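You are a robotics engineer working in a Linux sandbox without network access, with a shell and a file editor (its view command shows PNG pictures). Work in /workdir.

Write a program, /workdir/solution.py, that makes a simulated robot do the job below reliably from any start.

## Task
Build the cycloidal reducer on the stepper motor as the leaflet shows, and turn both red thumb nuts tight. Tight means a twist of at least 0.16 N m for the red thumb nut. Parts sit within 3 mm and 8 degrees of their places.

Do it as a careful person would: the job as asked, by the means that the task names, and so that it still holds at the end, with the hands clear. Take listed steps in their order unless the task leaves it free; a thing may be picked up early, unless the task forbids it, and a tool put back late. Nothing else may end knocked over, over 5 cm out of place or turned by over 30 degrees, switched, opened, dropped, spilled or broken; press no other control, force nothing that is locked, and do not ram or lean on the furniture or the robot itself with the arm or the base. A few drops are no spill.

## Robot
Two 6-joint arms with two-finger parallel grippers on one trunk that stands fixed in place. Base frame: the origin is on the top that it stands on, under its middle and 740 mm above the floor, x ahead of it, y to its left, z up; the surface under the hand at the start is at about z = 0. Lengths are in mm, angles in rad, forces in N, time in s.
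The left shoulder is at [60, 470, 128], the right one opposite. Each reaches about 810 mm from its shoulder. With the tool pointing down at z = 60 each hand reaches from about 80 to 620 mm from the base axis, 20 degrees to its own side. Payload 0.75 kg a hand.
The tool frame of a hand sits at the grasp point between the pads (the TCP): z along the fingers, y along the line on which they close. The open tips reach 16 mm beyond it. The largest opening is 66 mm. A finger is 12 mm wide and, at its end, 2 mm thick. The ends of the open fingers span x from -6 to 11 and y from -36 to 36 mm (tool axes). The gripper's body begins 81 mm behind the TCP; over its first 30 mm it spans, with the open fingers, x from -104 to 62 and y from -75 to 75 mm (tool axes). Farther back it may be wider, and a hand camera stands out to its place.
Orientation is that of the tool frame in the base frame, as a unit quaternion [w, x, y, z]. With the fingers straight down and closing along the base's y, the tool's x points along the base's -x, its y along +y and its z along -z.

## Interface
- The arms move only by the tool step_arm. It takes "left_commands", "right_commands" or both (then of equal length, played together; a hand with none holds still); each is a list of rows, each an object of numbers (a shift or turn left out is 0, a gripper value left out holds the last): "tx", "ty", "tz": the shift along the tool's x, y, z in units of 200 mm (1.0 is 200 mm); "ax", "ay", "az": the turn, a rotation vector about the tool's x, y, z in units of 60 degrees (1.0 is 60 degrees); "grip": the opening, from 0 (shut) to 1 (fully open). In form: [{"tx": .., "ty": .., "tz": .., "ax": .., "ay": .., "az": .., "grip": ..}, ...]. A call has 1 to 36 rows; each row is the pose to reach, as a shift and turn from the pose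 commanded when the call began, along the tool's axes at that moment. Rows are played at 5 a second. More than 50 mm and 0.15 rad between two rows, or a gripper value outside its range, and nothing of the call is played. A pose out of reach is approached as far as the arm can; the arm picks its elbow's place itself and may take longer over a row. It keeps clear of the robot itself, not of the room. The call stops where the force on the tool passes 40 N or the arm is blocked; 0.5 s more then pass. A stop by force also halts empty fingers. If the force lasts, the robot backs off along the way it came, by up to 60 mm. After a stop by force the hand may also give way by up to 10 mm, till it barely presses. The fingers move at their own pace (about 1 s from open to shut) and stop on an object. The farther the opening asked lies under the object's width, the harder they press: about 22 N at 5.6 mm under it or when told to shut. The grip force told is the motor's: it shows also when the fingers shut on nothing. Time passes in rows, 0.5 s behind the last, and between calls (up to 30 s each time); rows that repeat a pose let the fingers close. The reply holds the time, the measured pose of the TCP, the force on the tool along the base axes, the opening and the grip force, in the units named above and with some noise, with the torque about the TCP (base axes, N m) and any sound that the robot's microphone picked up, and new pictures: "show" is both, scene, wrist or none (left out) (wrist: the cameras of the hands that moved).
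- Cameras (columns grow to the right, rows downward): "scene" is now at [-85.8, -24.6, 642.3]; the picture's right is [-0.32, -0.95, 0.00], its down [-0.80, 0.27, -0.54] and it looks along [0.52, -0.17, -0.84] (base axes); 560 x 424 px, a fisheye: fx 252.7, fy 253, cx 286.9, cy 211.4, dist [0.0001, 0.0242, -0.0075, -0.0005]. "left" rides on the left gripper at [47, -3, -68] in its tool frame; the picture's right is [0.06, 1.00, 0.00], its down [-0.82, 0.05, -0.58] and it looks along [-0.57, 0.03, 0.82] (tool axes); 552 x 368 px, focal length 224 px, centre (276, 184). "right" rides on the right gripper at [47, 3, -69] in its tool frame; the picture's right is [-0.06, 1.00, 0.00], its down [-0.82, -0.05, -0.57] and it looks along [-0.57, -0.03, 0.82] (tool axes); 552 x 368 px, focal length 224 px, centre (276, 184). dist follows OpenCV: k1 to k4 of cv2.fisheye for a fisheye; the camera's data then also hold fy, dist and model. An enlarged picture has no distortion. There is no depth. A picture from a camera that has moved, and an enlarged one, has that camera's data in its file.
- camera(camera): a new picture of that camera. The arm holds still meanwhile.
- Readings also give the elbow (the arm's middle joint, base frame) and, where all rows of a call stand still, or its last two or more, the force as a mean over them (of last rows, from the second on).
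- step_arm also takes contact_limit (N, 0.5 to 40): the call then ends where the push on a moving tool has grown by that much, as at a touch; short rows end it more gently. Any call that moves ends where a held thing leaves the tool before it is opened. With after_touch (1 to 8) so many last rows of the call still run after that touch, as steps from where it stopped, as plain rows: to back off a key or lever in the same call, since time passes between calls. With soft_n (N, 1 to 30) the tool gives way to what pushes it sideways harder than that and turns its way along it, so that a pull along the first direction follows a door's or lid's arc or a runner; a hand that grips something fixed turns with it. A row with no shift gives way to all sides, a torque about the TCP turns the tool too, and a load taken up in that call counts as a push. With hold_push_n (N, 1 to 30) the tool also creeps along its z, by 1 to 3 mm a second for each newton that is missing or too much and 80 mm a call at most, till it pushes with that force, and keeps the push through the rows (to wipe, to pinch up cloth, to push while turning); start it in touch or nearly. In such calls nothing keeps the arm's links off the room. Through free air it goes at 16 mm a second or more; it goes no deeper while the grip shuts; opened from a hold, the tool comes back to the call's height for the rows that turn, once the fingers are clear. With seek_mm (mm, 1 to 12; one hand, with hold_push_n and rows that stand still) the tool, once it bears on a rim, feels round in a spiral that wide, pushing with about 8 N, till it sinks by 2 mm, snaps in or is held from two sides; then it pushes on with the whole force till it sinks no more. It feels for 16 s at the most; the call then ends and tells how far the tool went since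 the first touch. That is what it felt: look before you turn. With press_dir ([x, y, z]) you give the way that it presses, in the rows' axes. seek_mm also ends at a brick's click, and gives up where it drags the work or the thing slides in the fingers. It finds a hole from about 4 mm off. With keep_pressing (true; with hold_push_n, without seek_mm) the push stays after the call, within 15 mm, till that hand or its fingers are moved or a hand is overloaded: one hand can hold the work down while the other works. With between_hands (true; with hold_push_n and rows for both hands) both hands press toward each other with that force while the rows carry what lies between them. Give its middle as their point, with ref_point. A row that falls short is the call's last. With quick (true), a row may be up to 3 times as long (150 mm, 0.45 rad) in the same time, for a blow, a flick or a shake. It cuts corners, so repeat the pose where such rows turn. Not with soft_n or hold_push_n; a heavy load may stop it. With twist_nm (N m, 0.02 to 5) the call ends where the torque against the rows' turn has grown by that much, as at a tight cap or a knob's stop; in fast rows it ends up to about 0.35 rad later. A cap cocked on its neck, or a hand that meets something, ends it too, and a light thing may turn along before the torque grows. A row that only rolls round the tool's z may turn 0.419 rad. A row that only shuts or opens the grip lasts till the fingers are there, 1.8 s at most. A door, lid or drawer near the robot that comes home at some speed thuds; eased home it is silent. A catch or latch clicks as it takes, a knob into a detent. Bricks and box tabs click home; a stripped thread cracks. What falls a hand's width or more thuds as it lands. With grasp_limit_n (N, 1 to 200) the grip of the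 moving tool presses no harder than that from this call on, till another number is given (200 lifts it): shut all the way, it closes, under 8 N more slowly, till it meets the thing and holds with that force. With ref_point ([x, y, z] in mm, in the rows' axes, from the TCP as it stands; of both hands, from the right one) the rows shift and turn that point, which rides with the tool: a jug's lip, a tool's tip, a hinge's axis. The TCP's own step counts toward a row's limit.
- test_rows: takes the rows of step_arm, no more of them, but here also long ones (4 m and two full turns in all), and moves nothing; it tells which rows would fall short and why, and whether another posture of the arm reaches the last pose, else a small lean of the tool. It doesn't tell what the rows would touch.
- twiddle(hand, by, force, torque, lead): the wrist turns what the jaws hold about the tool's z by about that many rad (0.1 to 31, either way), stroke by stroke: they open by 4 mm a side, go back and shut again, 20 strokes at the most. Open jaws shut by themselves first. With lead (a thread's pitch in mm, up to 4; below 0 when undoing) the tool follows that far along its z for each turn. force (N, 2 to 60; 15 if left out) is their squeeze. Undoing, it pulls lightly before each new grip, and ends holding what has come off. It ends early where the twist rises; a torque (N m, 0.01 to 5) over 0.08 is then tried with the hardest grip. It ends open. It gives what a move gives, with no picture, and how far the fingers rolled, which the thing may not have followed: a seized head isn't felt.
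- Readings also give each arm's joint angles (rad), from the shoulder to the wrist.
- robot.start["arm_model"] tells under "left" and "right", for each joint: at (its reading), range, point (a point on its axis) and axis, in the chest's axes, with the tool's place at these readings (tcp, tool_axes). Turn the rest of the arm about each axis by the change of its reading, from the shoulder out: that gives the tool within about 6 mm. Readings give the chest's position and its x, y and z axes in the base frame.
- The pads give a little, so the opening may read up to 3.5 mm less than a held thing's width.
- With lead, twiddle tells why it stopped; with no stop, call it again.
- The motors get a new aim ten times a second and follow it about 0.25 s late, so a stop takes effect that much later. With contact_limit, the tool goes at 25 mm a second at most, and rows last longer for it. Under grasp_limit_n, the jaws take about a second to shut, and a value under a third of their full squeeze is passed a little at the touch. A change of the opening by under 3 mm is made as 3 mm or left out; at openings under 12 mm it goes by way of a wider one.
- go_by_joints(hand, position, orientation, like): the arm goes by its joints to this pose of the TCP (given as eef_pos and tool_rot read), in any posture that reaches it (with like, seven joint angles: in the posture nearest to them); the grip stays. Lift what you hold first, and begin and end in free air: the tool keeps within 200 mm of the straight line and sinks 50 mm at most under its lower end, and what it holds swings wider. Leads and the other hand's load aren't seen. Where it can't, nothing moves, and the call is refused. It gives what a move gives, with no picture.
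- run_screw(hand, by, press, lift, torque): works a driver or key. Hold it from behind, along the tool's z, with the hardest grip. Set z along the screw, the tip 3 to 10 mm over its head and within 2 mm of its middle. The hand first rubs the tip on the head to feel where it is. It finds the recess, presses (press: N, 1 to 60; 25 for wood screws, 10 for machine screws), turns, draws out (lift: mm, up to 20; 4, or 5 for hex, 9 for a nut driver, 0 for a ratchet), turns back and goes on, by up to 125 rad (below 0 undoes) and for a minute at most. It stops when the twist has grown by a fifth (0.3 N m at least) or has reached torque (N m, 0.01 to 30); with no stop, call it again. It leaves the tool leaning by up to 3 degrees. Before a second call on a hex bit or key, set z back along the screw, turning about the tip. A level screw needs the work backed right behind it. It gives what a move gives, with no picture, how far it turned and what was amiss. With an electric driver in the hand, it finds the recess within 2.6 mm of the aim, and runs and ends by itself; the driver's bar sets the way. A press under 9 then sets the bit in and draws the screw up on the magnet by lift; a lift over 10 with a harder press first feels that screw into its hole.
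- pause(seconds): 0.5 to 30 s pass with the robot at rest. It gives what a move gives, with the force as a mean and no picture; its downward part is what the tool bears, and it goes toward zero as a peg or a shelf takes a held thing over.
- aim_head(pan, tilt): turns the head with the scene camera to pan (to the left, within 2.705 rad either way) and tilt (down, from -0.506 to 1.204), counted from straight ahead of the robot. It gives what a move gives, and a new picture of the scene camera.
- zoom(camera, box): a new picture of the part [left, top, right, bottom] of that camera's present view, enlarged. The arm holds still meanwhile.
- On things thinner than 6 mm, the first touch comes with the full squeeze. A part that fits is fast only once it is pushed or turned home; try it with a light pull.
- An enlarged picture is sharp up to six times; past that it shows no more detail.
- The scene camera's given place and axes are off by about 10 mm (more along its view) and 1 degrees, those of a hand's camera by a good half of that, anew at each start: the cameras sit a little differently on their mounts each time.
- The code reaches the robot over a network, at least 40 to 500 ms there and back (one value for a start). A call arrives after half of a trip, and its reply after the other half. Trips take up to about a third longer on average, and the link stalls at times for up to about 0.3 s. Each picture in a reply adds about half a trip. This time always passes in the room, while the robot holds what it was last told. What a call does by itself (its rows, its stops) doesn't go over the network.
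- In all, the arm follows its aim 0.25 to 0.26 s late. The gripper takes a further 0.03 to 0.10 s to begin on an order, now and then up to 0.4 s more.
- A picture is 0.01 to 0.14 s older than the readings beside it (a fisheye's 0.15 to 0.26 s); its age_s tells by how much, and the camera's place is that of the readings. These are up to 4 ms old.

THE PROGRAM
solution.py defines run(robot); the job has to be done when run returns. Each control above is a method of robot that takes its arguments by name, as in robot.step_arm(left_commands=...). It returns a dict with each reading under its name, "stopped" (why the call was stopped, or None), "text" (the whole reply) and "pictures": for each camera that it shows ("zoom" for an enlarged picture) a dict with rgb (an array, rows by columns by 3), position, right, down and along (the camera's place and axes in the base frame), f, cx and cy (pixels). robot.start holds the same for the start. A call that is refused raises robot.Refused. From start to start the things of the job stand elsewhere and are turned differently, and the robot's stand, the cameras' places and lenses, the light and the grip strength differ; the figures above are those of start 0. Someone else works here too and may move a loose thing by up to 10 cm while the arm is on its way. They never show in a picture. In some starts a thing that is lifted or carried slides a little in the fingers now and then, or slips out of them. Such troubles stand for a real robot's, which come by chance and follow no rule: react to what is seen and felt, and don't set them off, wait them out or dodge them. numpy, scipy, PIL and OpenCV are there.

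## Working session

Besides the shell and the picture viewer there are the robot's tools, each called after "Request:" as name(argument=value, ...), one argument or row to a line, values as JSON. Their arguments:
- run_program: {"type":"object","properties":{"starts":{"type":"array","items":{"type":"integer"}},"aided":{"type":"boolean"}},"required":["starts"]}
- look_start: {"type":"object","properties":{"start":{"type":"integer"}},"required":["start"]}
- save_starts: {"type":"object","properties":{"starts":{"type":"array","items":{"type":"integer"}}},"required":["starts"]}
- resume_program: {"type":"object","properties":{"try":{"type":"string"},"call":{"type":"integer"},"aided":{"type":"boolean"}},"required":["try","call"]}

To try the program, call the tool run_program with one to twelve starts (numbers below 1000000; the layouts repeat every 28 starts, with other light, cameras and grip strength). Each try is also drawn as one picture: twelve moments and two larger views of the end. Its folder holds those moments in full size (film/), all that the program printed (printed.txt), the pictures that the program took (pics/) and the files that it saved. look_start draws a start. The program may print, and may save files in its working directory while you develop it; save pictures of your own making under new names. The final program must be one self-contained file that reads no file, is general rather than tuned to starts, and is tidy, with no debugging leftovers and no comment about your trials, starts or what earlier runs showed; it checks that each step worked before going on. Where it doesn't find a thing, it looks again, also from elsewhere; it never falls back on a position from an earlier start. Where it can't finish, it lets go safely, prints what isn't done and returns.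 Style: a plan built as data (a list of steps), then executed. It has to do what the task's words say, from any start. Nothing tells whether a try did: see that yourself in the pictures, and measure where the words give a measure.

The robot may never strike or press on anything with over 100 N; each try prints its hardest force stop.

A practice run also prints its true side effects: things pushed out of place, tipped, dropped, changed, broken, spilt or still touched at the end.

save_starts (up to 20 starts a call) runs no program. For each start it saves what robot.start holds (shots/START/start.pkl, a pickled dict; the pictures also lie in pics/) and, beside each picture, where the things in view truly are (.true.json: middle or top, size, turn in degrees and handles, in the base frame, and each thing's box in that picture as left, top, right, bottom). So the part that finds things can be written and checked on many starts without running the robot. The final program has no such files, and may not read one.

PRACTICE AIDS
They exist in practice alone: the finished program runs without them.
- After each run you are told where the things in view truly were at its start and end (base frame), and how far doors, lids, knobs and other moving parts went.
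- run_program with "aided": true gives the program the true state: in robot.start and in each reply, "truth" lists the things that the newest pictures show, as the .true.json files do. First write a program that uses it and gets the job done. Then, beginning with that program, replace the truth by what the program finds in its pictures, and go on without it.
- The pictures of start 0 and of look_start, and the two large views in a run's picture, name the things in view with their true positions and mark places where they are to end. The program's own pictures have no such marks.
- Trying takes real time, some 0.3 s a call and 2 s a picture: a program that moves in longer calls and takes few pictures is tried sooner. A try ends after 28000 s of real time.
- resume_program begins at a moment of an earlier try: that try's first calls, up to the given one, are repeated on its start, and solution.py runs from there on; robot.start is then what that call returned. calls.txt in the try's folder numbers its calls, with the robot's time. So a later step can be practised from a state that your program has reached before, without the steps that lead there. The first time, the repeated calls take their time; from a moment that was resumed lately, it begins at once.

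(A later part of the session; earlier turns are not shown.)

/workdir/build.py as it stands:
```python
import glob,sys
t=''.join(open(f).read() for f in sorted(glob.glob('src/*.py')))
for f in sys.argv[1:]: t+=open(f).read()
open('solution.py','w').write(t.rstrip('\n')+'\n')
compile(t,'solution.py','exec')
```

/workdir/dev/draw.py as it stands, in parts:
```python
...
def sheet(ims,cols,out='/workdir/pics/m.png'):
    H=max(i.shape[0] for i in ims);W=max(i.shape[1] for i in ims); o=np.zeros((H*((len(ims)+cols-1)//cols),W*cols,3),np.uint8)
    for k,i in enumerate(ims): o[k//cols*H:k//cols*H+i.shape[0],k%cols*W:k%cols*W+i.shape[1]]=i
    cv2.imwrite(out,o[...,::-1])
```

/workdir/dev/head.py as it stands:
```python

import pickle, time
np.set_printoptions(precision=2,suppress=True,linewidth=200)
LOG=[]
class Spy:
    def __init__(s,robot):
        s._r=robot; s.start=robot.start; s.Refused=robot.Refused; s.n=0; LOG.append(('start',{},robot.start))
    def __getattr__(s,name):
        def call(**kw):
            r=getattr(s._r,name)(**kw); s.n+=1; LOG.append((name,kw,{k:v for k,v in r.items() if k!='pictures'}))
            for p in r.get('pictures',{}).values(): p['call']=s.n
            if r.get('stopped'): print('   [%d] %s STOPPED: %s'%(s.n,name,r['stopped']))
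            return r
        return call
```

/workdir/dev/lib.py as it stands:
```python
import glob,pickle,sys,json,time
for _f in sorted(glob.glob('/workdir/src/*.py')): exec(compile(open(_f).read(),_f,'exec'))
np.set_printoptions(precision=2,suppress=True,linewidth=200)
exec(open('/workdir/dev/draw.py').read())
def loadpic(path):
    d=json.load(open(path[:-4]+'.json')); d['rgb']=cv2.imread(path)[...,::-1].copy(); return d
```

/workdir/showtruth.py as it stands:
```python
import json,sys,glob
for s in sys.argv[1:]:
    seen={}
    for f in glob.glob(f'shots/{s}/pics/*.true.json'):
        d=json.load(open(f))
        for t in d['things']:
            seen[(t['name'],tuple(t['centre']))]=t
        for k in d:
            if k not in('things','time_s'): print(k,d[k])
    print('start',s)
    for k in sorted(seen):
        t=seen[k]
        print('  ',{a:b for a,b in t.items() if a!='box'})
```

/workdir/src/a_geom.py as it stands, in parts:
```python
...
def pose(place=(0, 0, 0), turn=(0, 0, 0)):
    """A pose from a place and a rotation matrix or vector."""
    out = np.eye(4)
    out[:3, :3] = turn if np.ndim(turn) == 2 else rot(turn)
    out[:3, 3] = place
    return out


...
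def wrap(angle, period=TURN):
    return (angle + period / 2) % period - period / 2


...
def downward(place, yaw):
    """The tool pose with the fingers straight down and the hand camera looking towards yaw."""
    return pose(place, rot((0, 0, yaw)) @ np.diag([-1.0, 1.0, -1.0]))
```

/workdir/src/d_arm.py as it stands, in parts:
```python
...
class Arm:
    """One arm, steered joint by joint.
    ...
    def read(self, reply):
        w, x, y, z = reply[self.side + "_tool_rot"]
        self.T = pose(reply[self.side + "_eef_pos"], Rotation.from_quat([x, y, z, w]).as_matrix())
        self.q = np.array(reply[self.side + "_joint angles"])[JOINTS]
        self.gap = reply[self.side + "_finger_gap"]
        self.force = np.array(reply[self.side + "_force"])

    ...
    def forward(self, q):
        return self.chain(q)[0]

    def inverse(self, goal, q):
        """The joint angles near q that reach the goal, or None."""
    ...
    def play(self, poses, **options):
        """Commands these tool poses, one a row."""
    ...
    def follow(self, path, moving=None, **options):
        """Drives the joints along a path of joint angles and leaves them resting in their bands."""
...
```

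View /workdir/start0/pics/000_scene.png

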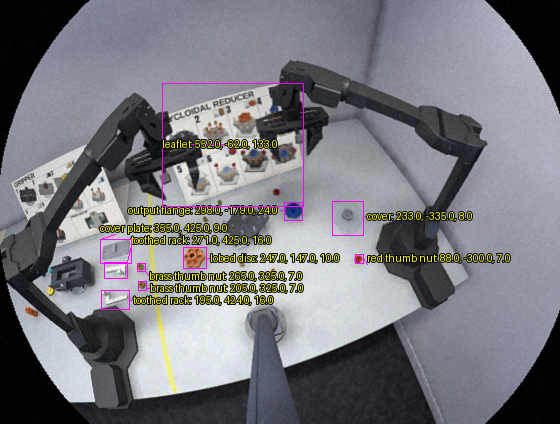

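```bash
cd /workdir && ls runs/004_start5/pics | head -80; ls runs/006_start2/pics | head -5; cat dev/draw.py; python3 showtruth.py 0 5; tail -40 runs/006_start2/printed.txt
```

```text
000_left.json
000_left.png
000_right.json
000_right.png
000_scene.json
000_scene.png
005_right.json
005_right.png
007_zoom.json
007_zoom.png
013_right.json
013_right.png
014_zoom.json
014_zoom.png
020_right.json
020_right.png
021_zoom.json
021_zoom.png
027_right.json
027_right.png
028_zoom.json
028_zoom.png
034_right.json
034_right.png
035_zoom.json
035_zoom.png
041_right.json
041_right.png
042_zoom.json
042_zoom.png
048_right.json
048_right.png
049_zoom.json
049_zoom.png
055_right.json
055_right.png
056_zoom.json
056_zoom.png
062_right.json
062_right.png
063_zoom.json
063_zoom.png
069_right.json
069_right.png
071_zoom.json
071_zoom.png
077_right.json
077_right.png
078_zoom.json
078_zoom.png
084_right.json
084_right.png
085_zoom.json
085_zoom.png
091_right.json
091_right.png
092_zoom.json
092_zoom.png
099_right.json
099_right.png
100_zoom.json
100_zoom.png
106_right.json
106_right.png
107_zoom.json
107_zoom.png
113_right.json
113_right.png
114_zoom.json
114_zoom.png
120_right.json
120_right.png
121_zoom.json
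121_zoom.png
127_right.json
127_right.png
128_zoom.json
128_zoom.png
134_right.json
134_right.png
000_left.json
000_left.png
000_right.json
000_right.png
000_scene.json
def overlay(view,items,sc=1.5,gain=1.3):
    im=cv2.resize(np.clip(view.rgb.astype(float)*gain,0,255).astype(np.uint8),None,fx=sc,fy=sc,interpolation=cv2.INTER_CUBIC)
    for k,(shape,T,bl) in enumerate(items):
        for p in view.outline(shape,T,bl)[1]:
            if abs(p).max()<5000: cv2.circle(im,tuple(np.round((p+.5)*sc*16-8).astype(int).tolist()),11,[(0,255,0),(255,0,255),(0,255,255),(255,255,0)][k%4],-1,cv2.LINE_AA,4)
    return im
def sheet(ims,cols,out='/workdir/pics/m.png'):
    H=max(i.shape[0] for i in ims);W=max(i.shape[1] for i in ims); o=np.zeros((H*((len(ims)+cols-1)//cols),W*cols,3),np.uint8)
    for k,i in enumerate(ims): o[k//cols*H:k//cols*H+i.shape[0],k%cols*W:k%cols*W+i.shape[1]]=i
    cv2.imwrite(out,o[...,::-1])
start 0
   {'name': 'brass thumb nut', 'centre': [205.0, 325.0, 7.0], 'size': [22.0, 22.0, 13.0], 'yaw': 90.0, 'tilt': 0, 'foot_top_z': [0.0, 13.0]}
   {'name': 'brass thumb nut', 'centre': [265.0, 325.0, 7.0], 'size': [22.0, 22.0, 13.0], 'yaw': 90.0, 'tilt': 0, 'foot_top_z': [0.0, 13.0]}
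   {'name': 'cover', 'centre': [233.0, -335.0, 8.0], 'size': [134.0, 94.0, 16.0], 'yaw': -25.0, 'tilt': 0, 'foot_top_z': [0.0, 16.0]}
   {'name': 'cover plate', 'centre': [355.0, 425.0, 9.0], 'size': [52.0, 114.0, 17.0], 'yaw': -2.0, 'tilt': 0, 'foot_top_z': [0.0, 17.0]}
   {'name': 'leaflet', 'centre': [552.0, -62.0, 133.0], 'size': [420.0, 193.0, 265.0], 'yaw': -85.0, 'tilt': 0, 'foot_top_z': [0.0, 265.0]}
   {'name': 'lobed disc', 'centre': [247.0, 147.0, 10.0], 'size': [61.0, 68.0, 20.0], 'yaw': -15.0, 'tilt': 0, 'foot_top_z': [0.0, 20.0]}
   {'name': 'output flange', 'centre': [298.0, -179.0, 24.0], 'size': [54.0, 54.0, 47.0], 'yaw': 145.0, 'tilt': 0, 'foot_top_z': [0.0, 47.0]}
   {'name': 'red thumb nut', 'centre': [88.0, -300.0, 7.0], 'size': [22.0, 22.0, 13.0], 'yaw': -45.0, 'tilt': 0, 'foot_top_z': [0.0, 13.0]}
   {'name': 'red thumb nut', 'centre': [390.0, -154.0, 7.0], 'size': [22.0, 22.0, 13.0], 'yaw': 1.0, 'tilt': 0, 'foot_top_z': [0.0, 13.0]}
   {'name': 'roller', 'centre': [283.0, 72.0, 8.0], 'size': [13.0, 13.0, 16.0], 'yaw': 23.0, 'tilt': 0, 'foot_top_z': [0.0, 16.0]}
   {'name': 'roller', 'centre': [329.0, 176.0, 8.0], 'size': [13.0, 13.0, 16.0], 'yaw': 151.0, 'tilt': 0, 'foot_top_z': [0.0, 16.0]}
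   {'name': 'roller', 'centre': [337.0, -112.0, 8.0], 'size': [13.0, 13.0, 16.0], 'yaw': 73.0, 'tilt': 0, 'foot_top_z': [0.0, 16.0]}
   {'name': 'roller', 'centre': [364.0, 90.0, 8.0], 'size': [13.0, 13.0, 16.0], 'yaw': 71.0, 'tilt': 0, 'foot_top_z': [0.0, 16.0]}
   {'name': 'roller', 'centre': [410.0, 33.0, 8.0], 'size': [13.0, 13.0, 16.0], 'yaw': 39.0, 'tilt': 0, 'foot_top_z': [0.0, 16.0]}
   {'name': 'toothed rack', 'centre': [195.0, 424.0, 16.0], 'size': [83.0, 41.0, 32.0], 'yaw': -87.0, 'tilt': 0, 'foot_top_z': [0.0, 32.0]}
   {'name': 'toothed rack', 'centre': [271.0, 425.0, 16.0], 'size': [83.0, 41.0, 32.0], 'yaw': 86.0, 'tilt': 0, 'foot_top_z': [0.0, 32.0]}
start 5
   {'name': 'brass thumb nut', 'centre': [255.0, 275.0, 7.0], 'size': [22.0, 22.0, 13.0], 'yaw': 90.0, 'tilt': 0, 'foot_top_z': [0.0, 13.0]}
   {'name': 'brass thumb nut', 'centre': [315.0, 275.0, 7.0], 'size': [22.0, 22.0, 13.0], 'yaw': 90.0, 'tilt': 0, 'foot_top_z': [0.0, 13.0]}
   {'name': 'cover', 'centre': [277.0, -299.0, 8.0], 'size': [134.0, 94.0, 16.0], 'yaw': -74.0, 'tilt': 0, 'foot_top_z': [0.0, 16.0]}
   {'name': 'cover plate', 'centre': [405.0, 375.0, 9.0], 'size': [52.0, 114.0, 17.0], 'yaw': -2.0, 'tilt': 0, 'foot_top_z': [0.0, 17.0]}
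   {'name': 'leaflet', 'centre': [593.0, 540.0, 133.0], 'size': [420.0, 193.0, 265.0], 'yaw': -90.0, 'tilt': 0, 'foot_top_z': [0.0, 265.0]}
   {'name': 'lobed disc', 'centre': [434.0, -202.0, 10.0], 'size': [61.0, 68.0, 20.0], 'yaw': -179.0, 'tilt': 0, 'foot_top_z': [0.0, 20.0]}
   {'name': 'output flange', 'centre': [68.0, -251.0, 24.0], 'size': [54.0, 54.0, 47.0], 'yaw': -153.0, 'tilt': 0, 'foot_top_z': [0.0, 47.0]}
   {'name': 'red thumb nut', 'centre': [154.0, -55.0, 7.0], 'size': [22.0, 22.0, 13.0], 'yaw': -171.0, 'tilt': 0, 'foot_top_z': [0.0, 13.0]}
   {'name': 'red thumb nut', 'centre': [342.0, 19.0, 7.0], 'size': [22.0, 22.0, 13.0], 'yaw': -47.0, 'tilt': 0, 'foot_top_z': [0.0, 13.0]}
   {'name': 'roller', 'centre': [242.0, -97.0, 8.0], 'size': [13.0, 13.0, 16.0], 'yaw': 118.0, 'tilt': 0, 'foot_top_z': [0.0, 16.0]}
   {'name': 'roller', 'centre': [268.0, -178.0, 8.0], 'size': [13.0, 13.0, 16.0], 'yaw': -112.0, 'tilt': 0, 'foot_top_z': [0.0, 16.0]}
   {'name': 'roller', 'centre': [300.0, 38.0, 8.0], 'size': [13.0, 13.0, 16.0], 'yaw': -126.0, 'tilt': 0, 'foot_top_z': [0.0, 16.0]}
   {'name': 'roller', 'centre': [402.0, 115.0, 8.0], 'size': [13.0, 13.0, 16.0], 'yaw': -161.0, 'tilt': 0, 'foot_top_z': [0.0, 16.0]}
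   {'name': 'roller', 'centre': [429.0, 174.0, 8.0], 'size': [13.0, 13.0, 16.0], 'yaw': -10.0, 'tilt': 0, 'foot_top_z': [0.0, 16.0]}
   {'name': 'toothed rack', 'centre': [244.0, 375.0, 16.0], 'size': [83.0, 41.0, 32.0], 'yaw': -87.0, 'tilt': 0, 'foot_top_z': [0.0, 32.0]}
   {'name': 'toothed rack', 'centre': [320.0, 376.0, 16.0], 'size': [83.0, 41.0, 32.0], 'yaw': 86.0, 'tilt': 0, 'foot_top_z': [0.0, 32.0]}
left all dq [ 2.71 -4.11  4.23  1.84  0.58  2.6 ] dp [-1.91  0.46  0.08] b [ -2.87 -14.1    9.49   8.71 -10.1   -2.89] d [ 5.42 13.52  4.82  2.85  5.55  4.64]
left all dq [ 1.72 -0.54 -0.   -3.17  1.25  1.6 ] dp [-0.02  0.42  0.04] b [ -3.15 -13.96   9.49   9.34 -10.33  -3.16] d [ 5.21 13.63  4.82  2.31  5.38  4.43]
left all dq [-2.08  6.24 -9.06 -0.16 -0.48 -5.19] dp [ 1.66 -1.53 -0.84] b [ -2.8  -15.6   10.97   9.36 -10.23  -2.36] d [ 4.94 14.91  6.01  2.33  5.3   3.81]
left wrist dq [ 0.    0.    0.   -0.59 -8.44  0.  ] dp [ 0.31 -1.18 -0.15] b [ -2.8  -15.6   10.97   9.43  -8.84  -2.36] d [ 4.94 14.91  6.01  2.38  4.2   3.81]
left wrist dq [ 0.    0.   -3.   -1.11  5.79  0.  ] dp [-0.3   0.9   0.75] b [ -2.8  -15.6   10.97   9.61  -9.94  -2.36] d [ 4.94 14.91  6.01  2.22  3.28  3.81]
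left wrist dq [ 0.    0.    0.   -0.23  3.68  0.  ] dp [-0.31  0.65  0.25] b [ -2.8  -15.6   10.97   9.64 -10.54  -2.36] d [ 4.94 14.91  6.01  2.24  2.78  3.81]
left wrist dq [ 0.    0.   -2.    2.57 -3.76  0.  ] dp [-0.1  -0.95  0.36] b [ -2.8  -15.6   10.97   9.16  -9.86  -2.36] d [ 4.94 14.91  6.01  2.67  2.17  3.81]
left wrist dq [ 0.    0.    2.   -0.84 -2.55  0.  ] dp [ 0.3  -0.02 -0.26] b [ -2.8  -15.6   10.97   9.33  -9.48  -2.36] d [ 4.94 14.91  6.01  2.82  2.51  3.81]
left wrist dq [ 0.    0.    2.   -0.86 -6.58  0.  ] dp [ 0.71 -0.77 -0.06] b [ -2.8  -15.6   10.97   9.42  -8.53  -2.36] d [ 4.94 14.91  6.01  2.73  1.64  3.81]
left wrist dq [ 0.    0.    1.    0.36 -4.28  0.  ] dp [ 0.22 -0.46 -0.09] b [ -2.8  -15.6   10.97   9.29  -7.97  -2.36] d [ 4.94 14.91  6.01  2.85  1.13  3.81]
left wrist dq [ 0.   -2.    2.    0.49 -0.48  0.  ] dp [-0.03  0.24  0.19] b [ -2.8  -15.6   10.97   9.16  -7.76  -2.36] d [ 4.94 14.91  6.01  2.96  1.32  3.81]
left j2 dq [-2. -2.  4.  2. -2.  0.] dp [-0.21  0.5   0.01] b [ -2.8  -14.92  10.97   9.16  -7.76  -2.36] d [ 4.94 15.45  6.01  2.96  1.32  3.81]
left j2 dq [ 0. -6.  8. -2. -3.  0.] dp [-0.82  0.62  0.52] b [ -2.8  -12.96  10.97   9.16  -7.76  -2.36] d [ 4.94 13.78  6.01  2.96  1.32  3.81]
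left j2 dq [ 0.  1.  6. -1. -4.  0.] dp [-0.54  0.09 -1.36] b [ -2.8  -13.24  10.97   9.16  -7.76  -2.36] d [ 4.94 13.55  6.01  2.96  1.32  3.81]
left j2 dq [ 0. -1. 10.  0. -9.  0.] dp [-0.46  0.32 -1.95] b [ -2.8  -12.96  10.97   9.16  -7.76  -2.36] d [ 4.94 13.32  6.01  2.96  1.32  3.81]
right yaw dq [ 6.59  4.35 -4.3  -2.76  8.96 12.34] dp [-2.6  0.7 -0.7] b [-3.44  1.08 -5.2   1.14  4.62 -4.03] d [3.75 9.13 9.39 3.79 3.48 6.78]
right yaw dq [-0.47  2.48  0.51  2.3  -0.37 -5.85] dp [-0.2 -0.2 -1.5] b [-3.35  0.47 -5.33  0.54  4.74 -3.04] d [3.67 9.63 9.28 3.41 3.47 5.95]
right yaw dq [-0.46  2.4  -0.39 -0.19  1.54 -5.78] dp [ 0.5 -0.5 -1. ] b [-3.35 -0.15 -5.33  0.6   4.74 -1.5 ] d [ 3.67 10.15  9.28  3.37  3.47  7.4 ]
right all dq [ 0.93  5.05 -1.72 -0.2   0.22 -4.39] dp [ 0.22  0.17 -1.88] b [-3.35 -0.93 -4.97  0.6   4.74 -0.58] d [ 3.67 10.79  9.57  3.37  3.47  8.25]
right all dq [-1.98  2.22 -2.95  1.81  5.29 -0.3 ] dp [ 0.37 -0.69  0.45] b [-3.02 -1.65 -3.98  0.6   3.14 -0.54] d [ 3.39 10.1   8.62  3.37  3.73  8.28]
right all dq [-0.76  4.43 -0.2  -5.19  3.32  0.92] dp [ 0.77 -1.45 -2.1 ] b [-3.02 -2.41 -3.94  1.64  1.68 -0.54] d [ 3.39 10.76  8.66  2.53  2.38  8.28]
right all dq [-3.75 -0.7   0.33 -0.2  -4.07  4.93] dp [ 2.08 -0.79  0.25] b [-1.9  -2.41 -3.94  1.68  2.33 -1.35] d [ 4.44 10.76  8.66  2.57  1.86  7.64]
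right all dq [-1.68  1.07 -1.97 -0.2   6.46 -2.  ] dp [ 0.32 -1.22 -0.04] b [-1.42 -2.61 -3.56  1.68  1.44 -0.91] d [ 4.88 10.92  8.96  2.57  2.56  7.26]
right all dq [ 1.22  0.89 -3.32 -2.19  4.98  1.9 ] dp [-1.08  0.06  0.47] b [-1.6  -2.85 -2.99  1.68  0.91 -1.26] d [ 5.04 10.71  9.39  2.57  2.98  7.54]
right all dq [-0.38 -1.37 -0.48 -2.19  6.41  0.3 ] dp [-0.5  -1.03  0.81] b [-1.6  -2.36 -2.86  2.22 -0.76 -1.26] d [ 5.04 11.12  9.27  3.01  1.4   7.54]
right all dq [ 0.16 -1.08  5.25  1.84 -5.6  -3.19] dp [-0.69  0.13 -1.03] b [-1.62 -2.13 -3.77  1.98 -0.11 -0.69] d [ 5.06 10.93  8.52  2.82  1.    7.11]
right all dq [-0.92  3.83 -7.58 -0.18  4.3  -2.24] dp [0.74 0.74 0.63] b [-1.62 -2.93 -2.    2.01 -1.06 -0.18] d [ 5.06 10.3   7.02  2.79  1.    7.54]
right all dq [-0.49  3.22 -2.28 -2.2  -0.39 -0.81] dp [ 0.92  0.27 -0.64] b [-1.53 -3.83 -1.54  2.01 -1.   -0.03] d [ 5.13 11.04  6.63  2.79  1.06  7.65]
right wrist dq [0.   0.   0.   0.73 6.41 0.  ] dp [-0.65 -0.99  0.39] b [-1.53 -3.83 -1.54  1.91 -1.64 -0.03] d [ 5.13 11.04  6.63  2.88  1.66  7.65]
right wrist dq [ 0.    0.   -2.    0.55 -3.77  0.  ] dp [0.36 0.63 0.59] b [-1.53 -3.83 -1.54  1.72 -1.35 -0.03] d [ 5.13 11.04  6.63  3.04  1.38  7.65]
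right wrist dq [ 0.   -2.    0.   -2.88 -0.97  0.  ] dp [ 0.37 -0.48  0.19] b [-1.53 -3.83 -1.54  2.09 -1.12 -0.03] d [ 5.13 11.04  6.63  3.37  1.6   7.65]
right wrist dq [ 0.    0.    0.    0.15 -4.02  0.  ] dp [ 0.11  0.61 -0.48] b [-1.53 -3.83 -1.54  2.07 -0.83 -0.03] d [ 5.13 11.04  6.63  3.39  1.33  7.65]
right wrist dq [ 0.    0.    0.   -1.42 -3.4   0.  ] dp [ 0.46  0.29 -0.47] b [-1.53 -3.83 -1.54  2.23 -0.39 -0.03] d [ 5.13 11.04  6.63  3.53  1.75  7.65]
right wrist dq [ 0.    0.    0.   -3.8   0.01  0.  ] dp [ 0.34 -0.31 -0.49] b [-1.53 -3.83 -1.54  2.61 -0.46 -0.03] d [ 5.13 11.04  6.63  3.19  1.81  7.65]
right wrist dq [ 0.    0.    0.   -2.23 -6.34  0.  ] dp [ 0.47  0.75 -0.39] b [-1.53 -3.83 -1.54  2.96  0.06 -0.03] d [ 5.13 11.04  6.63  3.51  2.31  7.65]
right wrist dq [ 0.    0.    2.   -4.38  0.72  0.  ] dp [ 0.2  -0.64 -0.41] b [-1.53 -3.83 -1.54  3.47  0.01 -0.03] d [ 5.13 11.04  6.63  3.98  2.26  7.65]
right j2 dq [ 0. -4.  0.  2.  0.  0.] dp [-0.23  0.33  2.28] b [-1.53 -2.61 -1.54  3.47  0.01 -0.03] d [ 5.13 12.03  6.63  3.98  2.26  7.65]
right j2 dq [ 0.  1.  0.  2. -3.  0.] dp [0.09 0.89 0.  ] b [-1.53 -2.9  -1.54  3.47  0.01 -0.03] d [ 5.13 12.28  6.63  3.98  2.26  7.65]
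right j2 dq [ 0. -3.  0.  1.  1.  0.] dp [-0.48  0.17  1.56] b [-1.53 -2.18 -1.54  3.47  0.01 -0.03] d [ 5.13 12.85  6.63  3.98  2.26  7.65]
right j2 dq [ 0.  1.  0.  0. -1.  0.] dp [ 0.06  0.5  -0.05] b [-1.53 -2.42 -1.54  3.47  0.01 -0.03] d [ 5.13 13.04  6.63  3.98  2.26  7.65]
```

```bash
cd /workdir && cat > dev/t4.py <<'EOF'
exec(open('/workdir/dev/lib.py').read())
class R: pass
run=sys.argv[1]; side=sys.argv[2]
out,LOG=pickle.load(open(f'runs/{run}/log.pkl','rb'))
r=R(); r.start=LOG[0][2]; a=Arm(r,side); cmd=a.T.copy(); qc=a.q.copy(); qp=a.q.copy()
np.set_printoptions(precision=1,formatter={'float':lambda x:'%6.1f'%x})
print(r.start['text'][:300])
for name,kw,rep in LOG[1:]:
    if name=='step_arm' and side+'_commands' in kw:
        rows=kw[side+'_commands']; Q=[]
        for row in rows:
            T=cmd@pose(np.array([row['tx'],row['ty'],row['tz']])*200,np.array([row['ax'],row['ay'],row['az']])*np.pi/3)
            qc=a.inverse(T,qc); Q.append(qc)
        cmd=T; a.read(rep); Q=np.array(Q)
        print('n%2d'%len(rows),'move',(a.q-qp)*1e3,'| lead(pre-last)',(Q[-2]-a.q)*1e3,'| last',(Q[-1]-a.q)*1e3, '| t %.1f'%rep['t'])
        qp=a.q.copy()
EOF
python3 dev/t4.py 006_start2 right; python3 dev/t4.py 006_start3 left
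```

```text
t: 0.0
left_eef_pos: [344.8, 237.9, 252.4]
left_tool_rot: [-0.007, 0.001, 1.0, 0.006]
left_force: [-0.5, 0.3, -0.6]
left_wrist_torque: [-0.01, 0.04, 0.01]
left_finger_gap: 66.0
left_grasp_force: 0.0
left_joint angles: [0.684, 0.044, 0.0, 1.436, 0.0, 1.681, 0.681]
left_elbow: [116.1, 423.9, 424.9]
ri
n18 move [-646.0 -916.0 1021.0    8.0 -143.0 -638.0] | lead(pre-last) [  11.2    1.7   -3.6  -12.7    2.3    9.5] | last [  17.2   13.8  -14.7   -9.7    6.3   16.5] | t 7.2
n18 move [ 835.0  834.0 -723.0  -20.0  -96.0  830.0] | lead(pre-last) [  -2.0   10.2  -14.7   -1.5    6.8    2.8] | last [  -7.0    0.1   -5.4    1.9   10.2   -3.2] | t 76.6
n 6 move [ -16.0   -1.0  194.0    8.0 -183.0   -6.0] | lead(pre-last) [  -7.7   -8.3    4.5    5.4   -2.9  -11.7] | last [  -6.7   -1.1   -3.1    2.5    0.2  -10.2] | t 78.5
n20 move [  -7.0    0.0    5.0    5.0   -9.0 -1375.0] | lead(pre-last) [  -5.8  -11.9    3.1    1.4    2.7   58.2] | last [  -6.1  -12.1    3.3    1.5    2.3  -10.5] | t 83.4
n 5 move [   0.0   -2.0    0.0   -1.0    0.0 -143.0] | lead(pre-last) [  -6.7  -10.5    3.7    2.6    1.5   -5.0] | last [  -3.0   -1.4   -5.6   -1.2    4.9    1.9] | t 85.1
n12 move [   0.0    0.0   -1.0   -2.0    2.0  600.0] | lead(pre-last) [  -2.9  -11.6   -4.9   -2.7    3.2    8.7] | last [  -2.9   -1.9   -4.9    0.7    3.2    2.7] | t 88.4
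n 5 move [   0.0   -2.0    1.0    0.0    1.0    0.0] | lead(pre-last) [  -4.3  -15.3    5.7    0.8    4.5   10.3] | last [  -4.3   -5.2   -3.6    0.8    4.5    2.9] | t 90.3
n 5 move [  -5.0    9.0   -8.0    2.0    0.0    2.0] | lead(pre-last) [  -5.0    7.6  -11.6   -1.2   -4.0    8.0] | last [  -1.4   -3.1   -2.0   -1.2   -0.6   -0.3] | t 92.2
n 5 move [   0.0   -7.0    3.0   -7.0    7.0    0.0] | lead(pre-last) [  -2.3  -16.2    4.9    2.4    3.5   -1.5] | last [  -2.3   -6.1   -3.8    5.8   -0.2   -1.4] | t 94.1
n 5 move [   9.0    0.0    0.0    5.0  -12.0   16.0] | lead(pre-last) [   4.1   -1.7   -4.3    4.4    3.4    2.8] | last [   0.7   -1.7   -4.3    1.8    5.8   -5.5] | t 96.0
n 5 move [   0.0   -9.0   14.0    0.0    5.0   -9.0] | lead(pre-last) [   4.2  -14.3    6.7    1.9   -6.0   -7.0] | last [  -0.2   -3.5   -2.0    1.9   -4.1    0.7] | t 98.0
n 5 move [  -6.0    2.0    5.0   -2.0  -10.0   -5.0] | lead(pre-last) [  -7.5    7.4    8.8    3.9   -6.1  -10.1] | last [  -2.6   -3.5   -0.2    3.9   -3.5   -2.8] | t 100.1
n 5 move [   0.0    0.0  -12.0    0.0   14.0    0.0] | lead(pre-last) [  -1.2    9.2  -11.9    6.4   -2.5   -1.6] | last [  -1.2   -1.5   -2.5    3.9   -5.5   -1.6] | t 102.0
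n 5 move [  -5.0   -7.0   17.0    4.0  -16.0   -9.0] | lead(pre-last) [  -6.8  -12.4    1.2    3.4    3.4   -5.6] | last [  -1.8   -1.3   -8.1    0.4    4.8    1.9] | t 103.9
n 5 move [   0.0   19.0  -26.0   -2.0    9.0    2.0] | lead(pre-last) [  -0.7    4.9   -4.7   -0.7   -3.5    8.7] | last [  -0.7   -6.0    3.8    2.2   -4.4    1.6] | t 106.0
n 5 move [   4.0    0.0  -10.0   -2.0   10.0    5.0] | lead(pre-last) [   3.9  -16.5   -6.7    4.2    0.3    8.2] | last [  -1.1   -6.1    0.3    4.2   -0.7    0.6] | t 107.9
n 4 move [   0.0    0.0    0.0   -1.0   -1.0    0.0] | lead(pre-last) [  -1.5   -3.8   -1.5   -1.5   -8.5   -0.0] | last [  -1.5   -3.8   -1.5    1.3   -7.4   -0.0] | t 109.6
n 4 move [   0.0    0.0   -2.0    0.0   -6.0    0.0] | lead(pre-last) [  -1.5   -3.8    0.5   -1.5    0.5   -0.0] | last [  -1.5   -3.8    0.5    1.4    2.1   -0.0] | t 111.3
n 4 move [   0.0   -2.0    0.0    1.0    0.0    0.0] | lead(pre-last) [  -1.5   -1.8   -1.6    7.6    1.0   -0.0] | last [  -1.5   -1.8   -1.5    4.6   -0.4   -0.0] | t 113.0
n 4 move [   0.0    0.0    0.0   -8.0  -10.0    0.0] | lead(pre-last) [  -1.5   -3.8   -1.5   -1.4    1.3   -0.0] | last [  -1.5   -3.8   -1.5    1.9    2.9   -0.0] | t 114.7
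n 4 move [   0.0    0.0    0.0    3.0    0.0    0.0] | lead(pre-last) [  -1.5   -3.8   -1.6    6.9    3.9   -0.0] | last [  -1.5   -3.8   -1.5    3.5    2.6   -0.0] | t 116.4
n 4 move [   0.0    0.0    0.0   -7.0    0.0    0.0] | lead(pre-last) [  -1.5   -3.8   -1.6    2.5   -2.1   -0.1] | last [  -1.5   -3.8   -1.5    6.0   -0.4   -0.0] | t 118.1
n 4 move [   0.0    0.0    0.0    0.0   -4.0    0.0] | lead(pre-last) [  -1.5   -3.8   -1.5    8.0    7.7   -0.0] | last [  -1.5   -3.8   -1.5    4.8    5.9   -0.0] | t 119.8
n 4 move [   0.0    0.0    2.0    0.0    2.0    0.0] | lead(pre-last) [  -1.5   -3.8   -3.6   10.9    1.7   -0.0] | last [  -1.5   -3.8   -3.5    7.3   -0.6   -0.0] | t 121.5
n 4 move [   0.0   16.0    0.0    2.0    0.0    0.0] | lead(pre-last) [  -1.5   11.2   -1.5    1.5    0.0   -0.0] | last [  -1.5    0.2   -1.5    1.5    0.0   -0.0] | t 123.2
n 4 move [   0.0  -19.0    0.0    2.0   -3.0    0.0] | lead(pre-last) [  -1.5  -15.6   -1.5    1.5    3.0   -0.0] | last [  -1.5   -3.6   -1.5    1.5    3.0   -0.0] | t 124.9
n 4 move [   0.0   17.0    0.0    1.0    1.0    0.0] | lead(pre-last) [  -1.5   12.4   -1.5    2.5   -1.0   -0.0] | last [  -1.5    0.1   -1.5    2.5   -1.0   -0.0] | t 126.6
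n 4 move [   0.0  -19.0    0.0    0.0   -1.0    0.0] | lead(pre-last) [  -1.5  -16.0   -1.5    3.5    1.0   -0.0] | last [  -1.5   -3.2   -1.5    3.5    1.0   -0.0] | t 128.3
n16 move [   3.0   -7.0 -173.0    9.0  204.0  902.0] | lead(pre-last) [   4.0  -14.8   -9.9    8.2    7.3    9.4] | last [  -1.1   -1.7   -3.3    4.2    5.1    1.8] | t 132.4
n18 move [-808.0 -811.0  695.0   21.0  108.0 -806.0] | lead(pre-last) [   6.6   -1.2    1.9  -17.0    5.1    5.4] | last [  11.8   11.7   -5.0  -17.0    2.4   13.4] | t 136.6
t: 0.0
left_eef_pos: [420.8, 378.8, 251.7]
left_tool_rot: [-0.01, 0.001, 1.0, 0.003]
left_force: [-0.1, 0.6, -0.2]
left_wrist_torque: [0.01, 0.0, 0.0]
left_finger_gap: 65.9
left_grasp_force: 0.2
left_joint angles: [0.248, 0.061, 0.0, 1.415, 0.0, 1.686, 0.244]
left_elbow: [134.9, 450.9, 424.2]
right_
n10 move [  63.0 -487.0  397.0   -2.0   52.0   65.0] | lead(pre-last) [   2.7   -4.8    7.9    2.2    7.2    4.9] | last [  -3.3    7.2   -3.1    2.2    3.2   -2.1] | t 2.8
n18 move [ 803.0  882.0 -789.0   -5.0  -61.0  798.0] | lead(pre-last) [  -2.5    0.1   -8.0   10.6   -5.2    5.9] | last [  -8.3  -10.2    2.0    7.6   -0.7   -0.9] | t 11.5
n 6 move [ -11.0   -4.0  204.0    2.0 -202.0    0.0] | lead(pre-last) [  -7.4  -25.3   11.6   15.7   -6.5   -0.3] | last [  -1.9  -18.2    2.3   12.4   -1.6   -0.3] | t 13.4
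n20 move [   4.0  -14.0    0.0    2.0   -7.0 -1355.0] | lead(pre-last) [  -0.1  -20.4    2.3   15.3    0.2   52.5] | last [   0.1  -20.9    2.4   15.5    0.1  -15.6] | t 18.3
n 5 move [   0.0   -2.0    0.0    0.0    3.0 -145.0] | lead(pre-last) [   0.7  -20.0    2.4   15.9   -3.0   -6.9] | last [  -2.7   -7.9    2.4   12.5    2.1    0.0] | t 20.0
n12 move [   1.0    4.0    0.0    1.0    7.0  604.0] | lead(pre-last) [   0.8    0.3    2.5   16.3    0.9    3.0] | last [  -3.1  -10.9    2.5   12.8   -4.0   -3.6] | t 23.3
n 5 move [  -3.0   -2.0    7.0    2.0   -3.0   -3.0] | lead(pre-last) [  -7.6  -25.9   11.8   14.9   -6.8  -10.7] | last [  -3.5  -14.5    2.1   11.3   -3.4   -5.2] | t 25.2
n 5 move [   7.0  -12.0   16.0   -5.0   -4.0    7.0] | lead(pre-last) [   1.1  -22.8    7.4   16.3   -7.1    0.8] | last [  -2.9  -10.8   -2.5   16.3   -3.4   -5.7] | t 27.1
n 5 move [   0.0    3.0   -9.0    0.0    4.0    0.0] | lead(pre-last) [  -9.8    4.1  -12.5   19.9   -0.9  -15.1] | last [  -5.6   -7.6   -3.4   16.3   -4.7   -9.2] | t 28.9
n 5 move [  -5.0   14.0  -25.0    5.0    7.0  -13.0] | lead(pre-last) [  -8.5    0.1   -4.9   16.3   -2.8   -7.4] | last [  -3.8  -12.6    5.6   12.4   -6.0   -0.2] | t 30.8
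n 5 move [   5.0   -1.0   18.0   -3.0  -12.0   13.0] | lead(pre-last) [   1.1  -26.2   10.0   15.5   -7.0   -0.7] | last [  -3.5  -13.7    0.5   15.5   -4.3   -7.3] | t 32.7
n 5 move [  -5.0    0.0   -5.0    0.0    3.0   -6.0] | lead(pre-last) [  -9.9    2.3  -11.4   19.3   -0.8  -14.6] | last [  -5.1  -10.6   -2.1   15.5   -3.6   -8.6] | t 34.6
n 5 move [   5.0   -4.0   -2.0    3.0    0.0    6.0] | lead(pre-last) [   1.7  -23.0    2.6   17.2   -3.2   -1.7] | last [  -3.2   -9.7    2.6   13.1   -3.2   -8.2] | t 36.5
n 5 move [  -7.0   -9.0   14.0    0.0    2.0   -7.0] | lead(pre-last) [  -7.0  -25.3    9.2   13.1   -1.3  -13.8] | last [  -2.0  -12.3   -0.7   13.1   -4.1   -7.7] | t 38.4
n 5 move [  21.0   18.0  -25.0   -2.0    3.0   17.0] | lead(pre-last) [   0.7    0.6   -4.7   15.1   -6.1    0.1] | last [  -4.0  -12.6    5.1   15.1   -6.1   -6.3] | t 40.3
n 5 move [ -14.0   -7.0   14.0    0.0   -3.0  -14.0] | lead(pre-last) [ -10.3  -27.6   11.9   19.2   -7.9  -14.1] | last [  -5.6  -14.7    3.1   15.1   -5.2   -7.8] | t 42.2
n 4 move [   0.0    0.0    0.0   11.0   -7.0    0.0] | lead(pre-last) [  -4.0  -12.2    1.5   17.4   -5.4   -6.4] | last [  -4.0  -12.2    1.5   13.1   -2.4   -6.4] | t 43.9
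n 4 move [   0.0    0.0    0.0   -2.0    7.0    0.0] | lead(pre-last) [  -4.0  -12.2    1.5    9.3    2.3   -6.4] | last [  -4.0  -12.2    1.5   13.6   -0.5   -6.4] | t 45.6
n 4 move [   0.0    0.0    0.0    5.0    2.0    0.0] | lead(pre-last) [  -4.0  -12.2    1.5   16.0    1.2   -6.4] | last [  -4.0  -12.2    1.5   11.7   -2.0   -6.4] | t 47.3
n 4 move [   0.0    0.0    0.0   -5.0  -11.0    0.0] | lead(pre-last) [  -4.0  -12.2    1.5   11.7   -3.7   -6.4] | last [  -4.0  -12.2    1.5   15.7   -0.4   -6.4] | t 49.0
n 4 move [   0.0    0.0    0.0    0.0    0.0    0.0] | lead(pre-last) [  -4.0  -12.2    1.5   18.2    0.7   -6.4] | last [  -4.0  -12.2    1.5   14.7   -2.3   -6.4] | t 50.6
n 4 move [   0.0   -2.0    0.0   -9.0   -7.0    0.0] | lead(pre-last) [  -4.0  -10.2    1.5   13.2   -2.3   -6.4] | last [  -4.0  -10.2    1.5   16.9    0.9   -6.4] | t 52.4
n 4 move [   0.0    0.0    0.0   -5.0   -9.0    0.0] | lead(pre-last) [  -4.0  -12.2    1.5   16.0   -0.8   -6.4] | last [  -4.0  -12.2    1.5   19.2    2.0   -6.4] | t 54.0
n 4 move [   0.0    0.0    0.0    0.0    2.0    0.0] | lead(pre-last) [  -4.0  -12.2    1.5   12.2   -0.9   -6.4] | last [  -4.0  -12.2    1.5   14.8   -3.4   -6.4] | t 55.7
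n 4 move [   0.0   18.0    0.0    0.0    2.0    0.0] | lead(pre-last) [  -4.0    3.2    1.5   15.1   -4.0   -6.4] | last [  -4.0  -10.2    1.5   15.1   -4.0   -6.4] | t 57.4
n 4 move [   0.0  -23.0    0.0    0.0   -4.0    0.0] | lead(pre-last) [  -4.0  -22.5    1.5   15.1    2.0   -6.4] | last [  -4.0   -8.5    1.5   15.1    2.0   -6.4] | t 59.1
n 4 move [   0.0   24.0    0.0    0.0    4.0    0.0] | lead(pre-last) [  -4.0   -1.4    1.5   15.1   -6.0   -6.4] | last [  -4.0  -14.6    1.5   15.1   -6.0   -6.4] | t 60.8
n 4 move [   0.0  -19.0    0.0    0.0    2.0    0.0] | lead(pre-last) [  -4.0  -25.0    1.5   15.1   -4.0   -6.4] | last [  -4.0  -12.7    1.5   15.1   -4.0   -6.4] | t 62.5
n16 move [  -4.0    7.0 -204.0    9.0  223.0  894.0] | lead(pre-last) [  -8.3   -3.3   -6.9   16.4   -4.6    3.0] | last [  -3.4  -15.9    2.2   13.6   -6.9   -3.5] | t 66.6
n18 move [-803.0 -880.0  784.0    7.0   65.0 -803.0] | lead(pre-last) [  -5.9    1.0    2.9    3.2    2.8   -7.2] | last [  -1.1   13.0   -6.2    5.8    1.0   -0.1] | t 70.9
```

```bash
cd /workdir && cat > dev/x2.py <<'EOF'
def go(a,T,n=None):
    q0=a.q.copy(); seed=q0.copy()
    q=a.inverse(T,seed); q[5]=wrap(q[5])
    n=n or int(max(np.linalg.norm(T[:3,3]-a.T[:3,3])/25,abs(q-q0).max()/.07))+1
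    a.follow([q0+(q-q0)*f for f in np.arange(1,n+1)/n]); return q
def run(robot):
    robot=Spy(robot); A={s:Arm(robot,s) for s in ('left','right')}; out=[]
    go(A['left'],downward((280,400,280),0))
    a=A['right']; go(a,downward((300,-100,160),0))
    q0=a.inverse(a.command,a.q)
    for j in (3,4,1,2):
        st=.0015 if j>2 else .003
        for k in list(range(0,12))+list(range(12,-12,-1))+list(range(-12,13))+list(range(12,-1,-2)):
            q=q0.copy(); q[j]+=k*st
            r=a.play([a.forward(q)]); out.append((j,q-q0,a.q-q0,a.T.copy(),a.force.copy(),r['right_wrist_torque']))
    T0=a.command.copy()
    for k in range(120):
        a.play([pose((0,0.08*k,0))@T0]); out.append((9,a.inverse(a.command,q0)-q0,a.q-q0,a.T.copy(),a.force.copy(),0))
    pickle.dump((out,LOG),open('log.pkl','wb'))
EOF
python3 build.py dev/head.py dev/x2.py
```

```text
(no output)
```

Request:
run_program(
  starts=[2],
)

```text
start 2: the program ran to its end; ended at 345 s after 394 calls; force stops 0; side effects: none; picture: runs/007_start2/film.png
truly, at the start (base frame, mm): roller middle [329.0, 208.0, 8.0], turned -122.0 degrees; roller middle [376.0, 70.0, 8.0], turned 117.0 degrees; lobed disc middle [307.0, 85.0, 10.0], turned -57.0 degrees; output flange middle [178.0, 12.0, 24.0], turned 48.0 degrees; cover middle [302.0, -280.0, 8.0], turned 136.0 degrees; red thumb nut middle [286.0, -141.0, 7.0], turned 41.0 degrees; red thumb nut middle [332.0, -142.0, 7.0], turned 93.0 degrees; leaflet middle [548.0, -13.0, 133.0], turned -92.0 degrees; brass thumb nut middle [265.0, 325.0, 7.0], turned 90.0 degrees; brass thumb nut middle [205.0, 325.0, 7.0], turned 90.0 degrees; toothed rack middle [271.0, 425.0, 16.0], turned 86.0 degrees; cover plate middle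 [355.0, 425.0, 9.0], turned -2.0 degrees; toothed rack middle [195.0, 424.0, 16.0], turned -87.0 degrees; leaflet middle [544.0, 590.0, 133.0], turned -90.0 degrees
truly, at the end (base frame, mm): roller middle [329.0, 208.0, 8.0], turned -122.0 degrees; roller middle [376.0, 70.0, 8.0], turned 117.0 degrees; lobed disc middle [307.0, 85.0, 10.0], turned -57.0 degrees; output flange middle [178.0, 12.0, 24.0], turned 48.0 degrees; cover middle [302.0, -280.0, 8.0], turned 136.0 degrees; red thumb nut middle [286.0, -141.0, 7.0], turned 41.0 degrees; red thumb nut middle [332.0, -142.0, 7.0], turned 93.0 degrees; leaflet middle [548.0, -13.0, 133.0], turned -92.0 degrees; toothed rack middle [271.0, 425.0, 16.0], turned 86.0 degrees; brass thumb nut middle [265.0, 325.0, 7.0], turned 90.0 degrees; cover plate middle [355.0, 425.0, 9.0], turned -2.0 degrees; toothed rack middle [195.0, 424.0, 16.0], turned -87.0 degrees; brass thumb nut middle [205.0, 325.0, 7.0], turned 90.0 degrees; leaflet middle [544.0, 590.0, 133.0], turned -90.0 degrees; servo middle [195.0, 730.0, 22.0], turned -84.0 degrees
```

```bash
cd /workdir && cat > dev/t5.py <<'EOF'
exec(open('/workdir/dev/lib.py').read())
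out,LOG=pickle.load(open(f'runs/007_start2/log.pkl','rb'))
np.set_printoptions(precision=1,formatter={'float':lambda x:'%5.1f'%x})
ims=[]
for j in (3,4,1,2,9):
    im=np.full((330,480,3),255,np.uint8)
    o=[x for x in out if x[0]==j]; jj=j if j<9 else 0
    C=np.array([x[1] for x in o])*1e3; Q=np.array([x[2] for x in o])*1e3
    sc=7 if j in(3,4) else 3.5
    cv2.line(im,(0,165),(480,165),(200,200,200)); 
    X=np.arange(len(o))*470/len(o)+5
    cv2.polylines(im,[np.c_[X,165-C[:,jj]*sc].astype(np.int32)],False,(0,0,0))
    for k,col in enumerate([(255,0,0),(0,160,0),(0,0,255),(255,0,255),(0,200,200),(200,160,0)]):
        cv2.polylines(im,[np.c_[X,165-Q[:,k]*sc].astype(np.int32)],False,col,2 if k==jj else 1)
    cv2.putText(im,'j%d'%(j+1),(5,20),0,.6,(0,0,0)); ims.append(im)
    if j in (3,4): print(j,' '.join('%.0f:%.0f'%(c,q) for c,q in zip(C[:,jj],Q[:,jj])))
sheet(ims,3)
print(LOG[5][2]['text'])
EOF
python3 dev/t5.py
```

```text
3 0:-3 2:-3 3:-3 5:-3 6:2 8:2 9:2 10:2 12:13 14:13 15:13 16:13 18:13 16:15 15:15 14:15 12:15 10:9 9:9 8:9 6:9 5:9 3:9 2:-1 0:-1 -2:-1 -3:-1 -5:-1 -6:-1 -8:-3 -9:-4 -10:-4 -12:-13 -14:-13 -15:-13 -16:-13 -18:-13 -16:-13 -15:-13 -14:-13 -12:-15 -10:-15 -9:-15 -8:-15 -6:-10 -5:-10 -3:-10 -2:-3 0:-3 2:-3 3:-3 5:-3 6:1 8:6 9:6 10:6 12:6 14:6 15:6 16:16 18:18 18:18 15:18 12:13 9:13 6:6 3:4 0:4
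4 0:-3 2:-3 3:4 4:6 6:6 8:6 9:6 10:6 12:6 14:6 15:18 16:16 18:16 16:13 15:13 14:13 12:13 10:13 9:13 8:6 6:6 4:6 3:6 2:0 0:0 -2:0 -3:-7 -4:-7 -6:-7 -8:-7 -9:-7 -10:-7 -12:-21 -14:-21 -15:-21 -16:-19 -18:-19 -16:-19 -15:-17 -14:-17 -12:-19 -10:-19 -9:-7 -8:-7 -6:-7 -4:-7 -3:-7 -2:-8 0:-8 2:4 3:4 4:4 6:2 8:2 9:2 10:2 12:2 14:11 15:11 16:11 18:11 18:11 15:11 12:11 9:11 6:-3 3:-3 0:0
t: 8.4
left_eef_pos: [276.8, 401.8, 281.2]
left_tool_rot: [0.005, 0.001, 1.0, -0.006]
left_force: [-0.4, 1.3, -1.3]
left_wrist_torque: [-0.03, 0.09, -0.04]
left_finger_gap: 66.0
left_grasp_force: 0.1
left_joint angles: [0.298, -0.428, 0.0, 1.813, 0.009, 1.744, 0.297]
left_elbow: [-7.0, 490.9, 425.9]
right_eef_pos: [300.7, -100.3, 160.9]
right_tool_rot: [0.004, 0.001, 1.0, 0.003]
right_force: [1.6, 4.4, 1.0]
right_wrist_torque: [-0.05, 0.05, -0.01]
right_finger_gap: 66.0
right_grasp_force: 0.1
right_joint angles: [0.995, 0.286, 0.0, 1.412, -0.002, 1.433, 0.995]
right_elbow: [137.0, -351.2, 398.9]
right joints allow a turn about the tool's z of: [1.92, -4.014]
chest position: [0.1, 0.0, 128.0]
chest axes: [[1.0, 0.0, 0.0], [0.0, 1.0, 0.0], [0.0, 0.0, 1.0]]
head pan, tilt: [0.227, 1.201]
```

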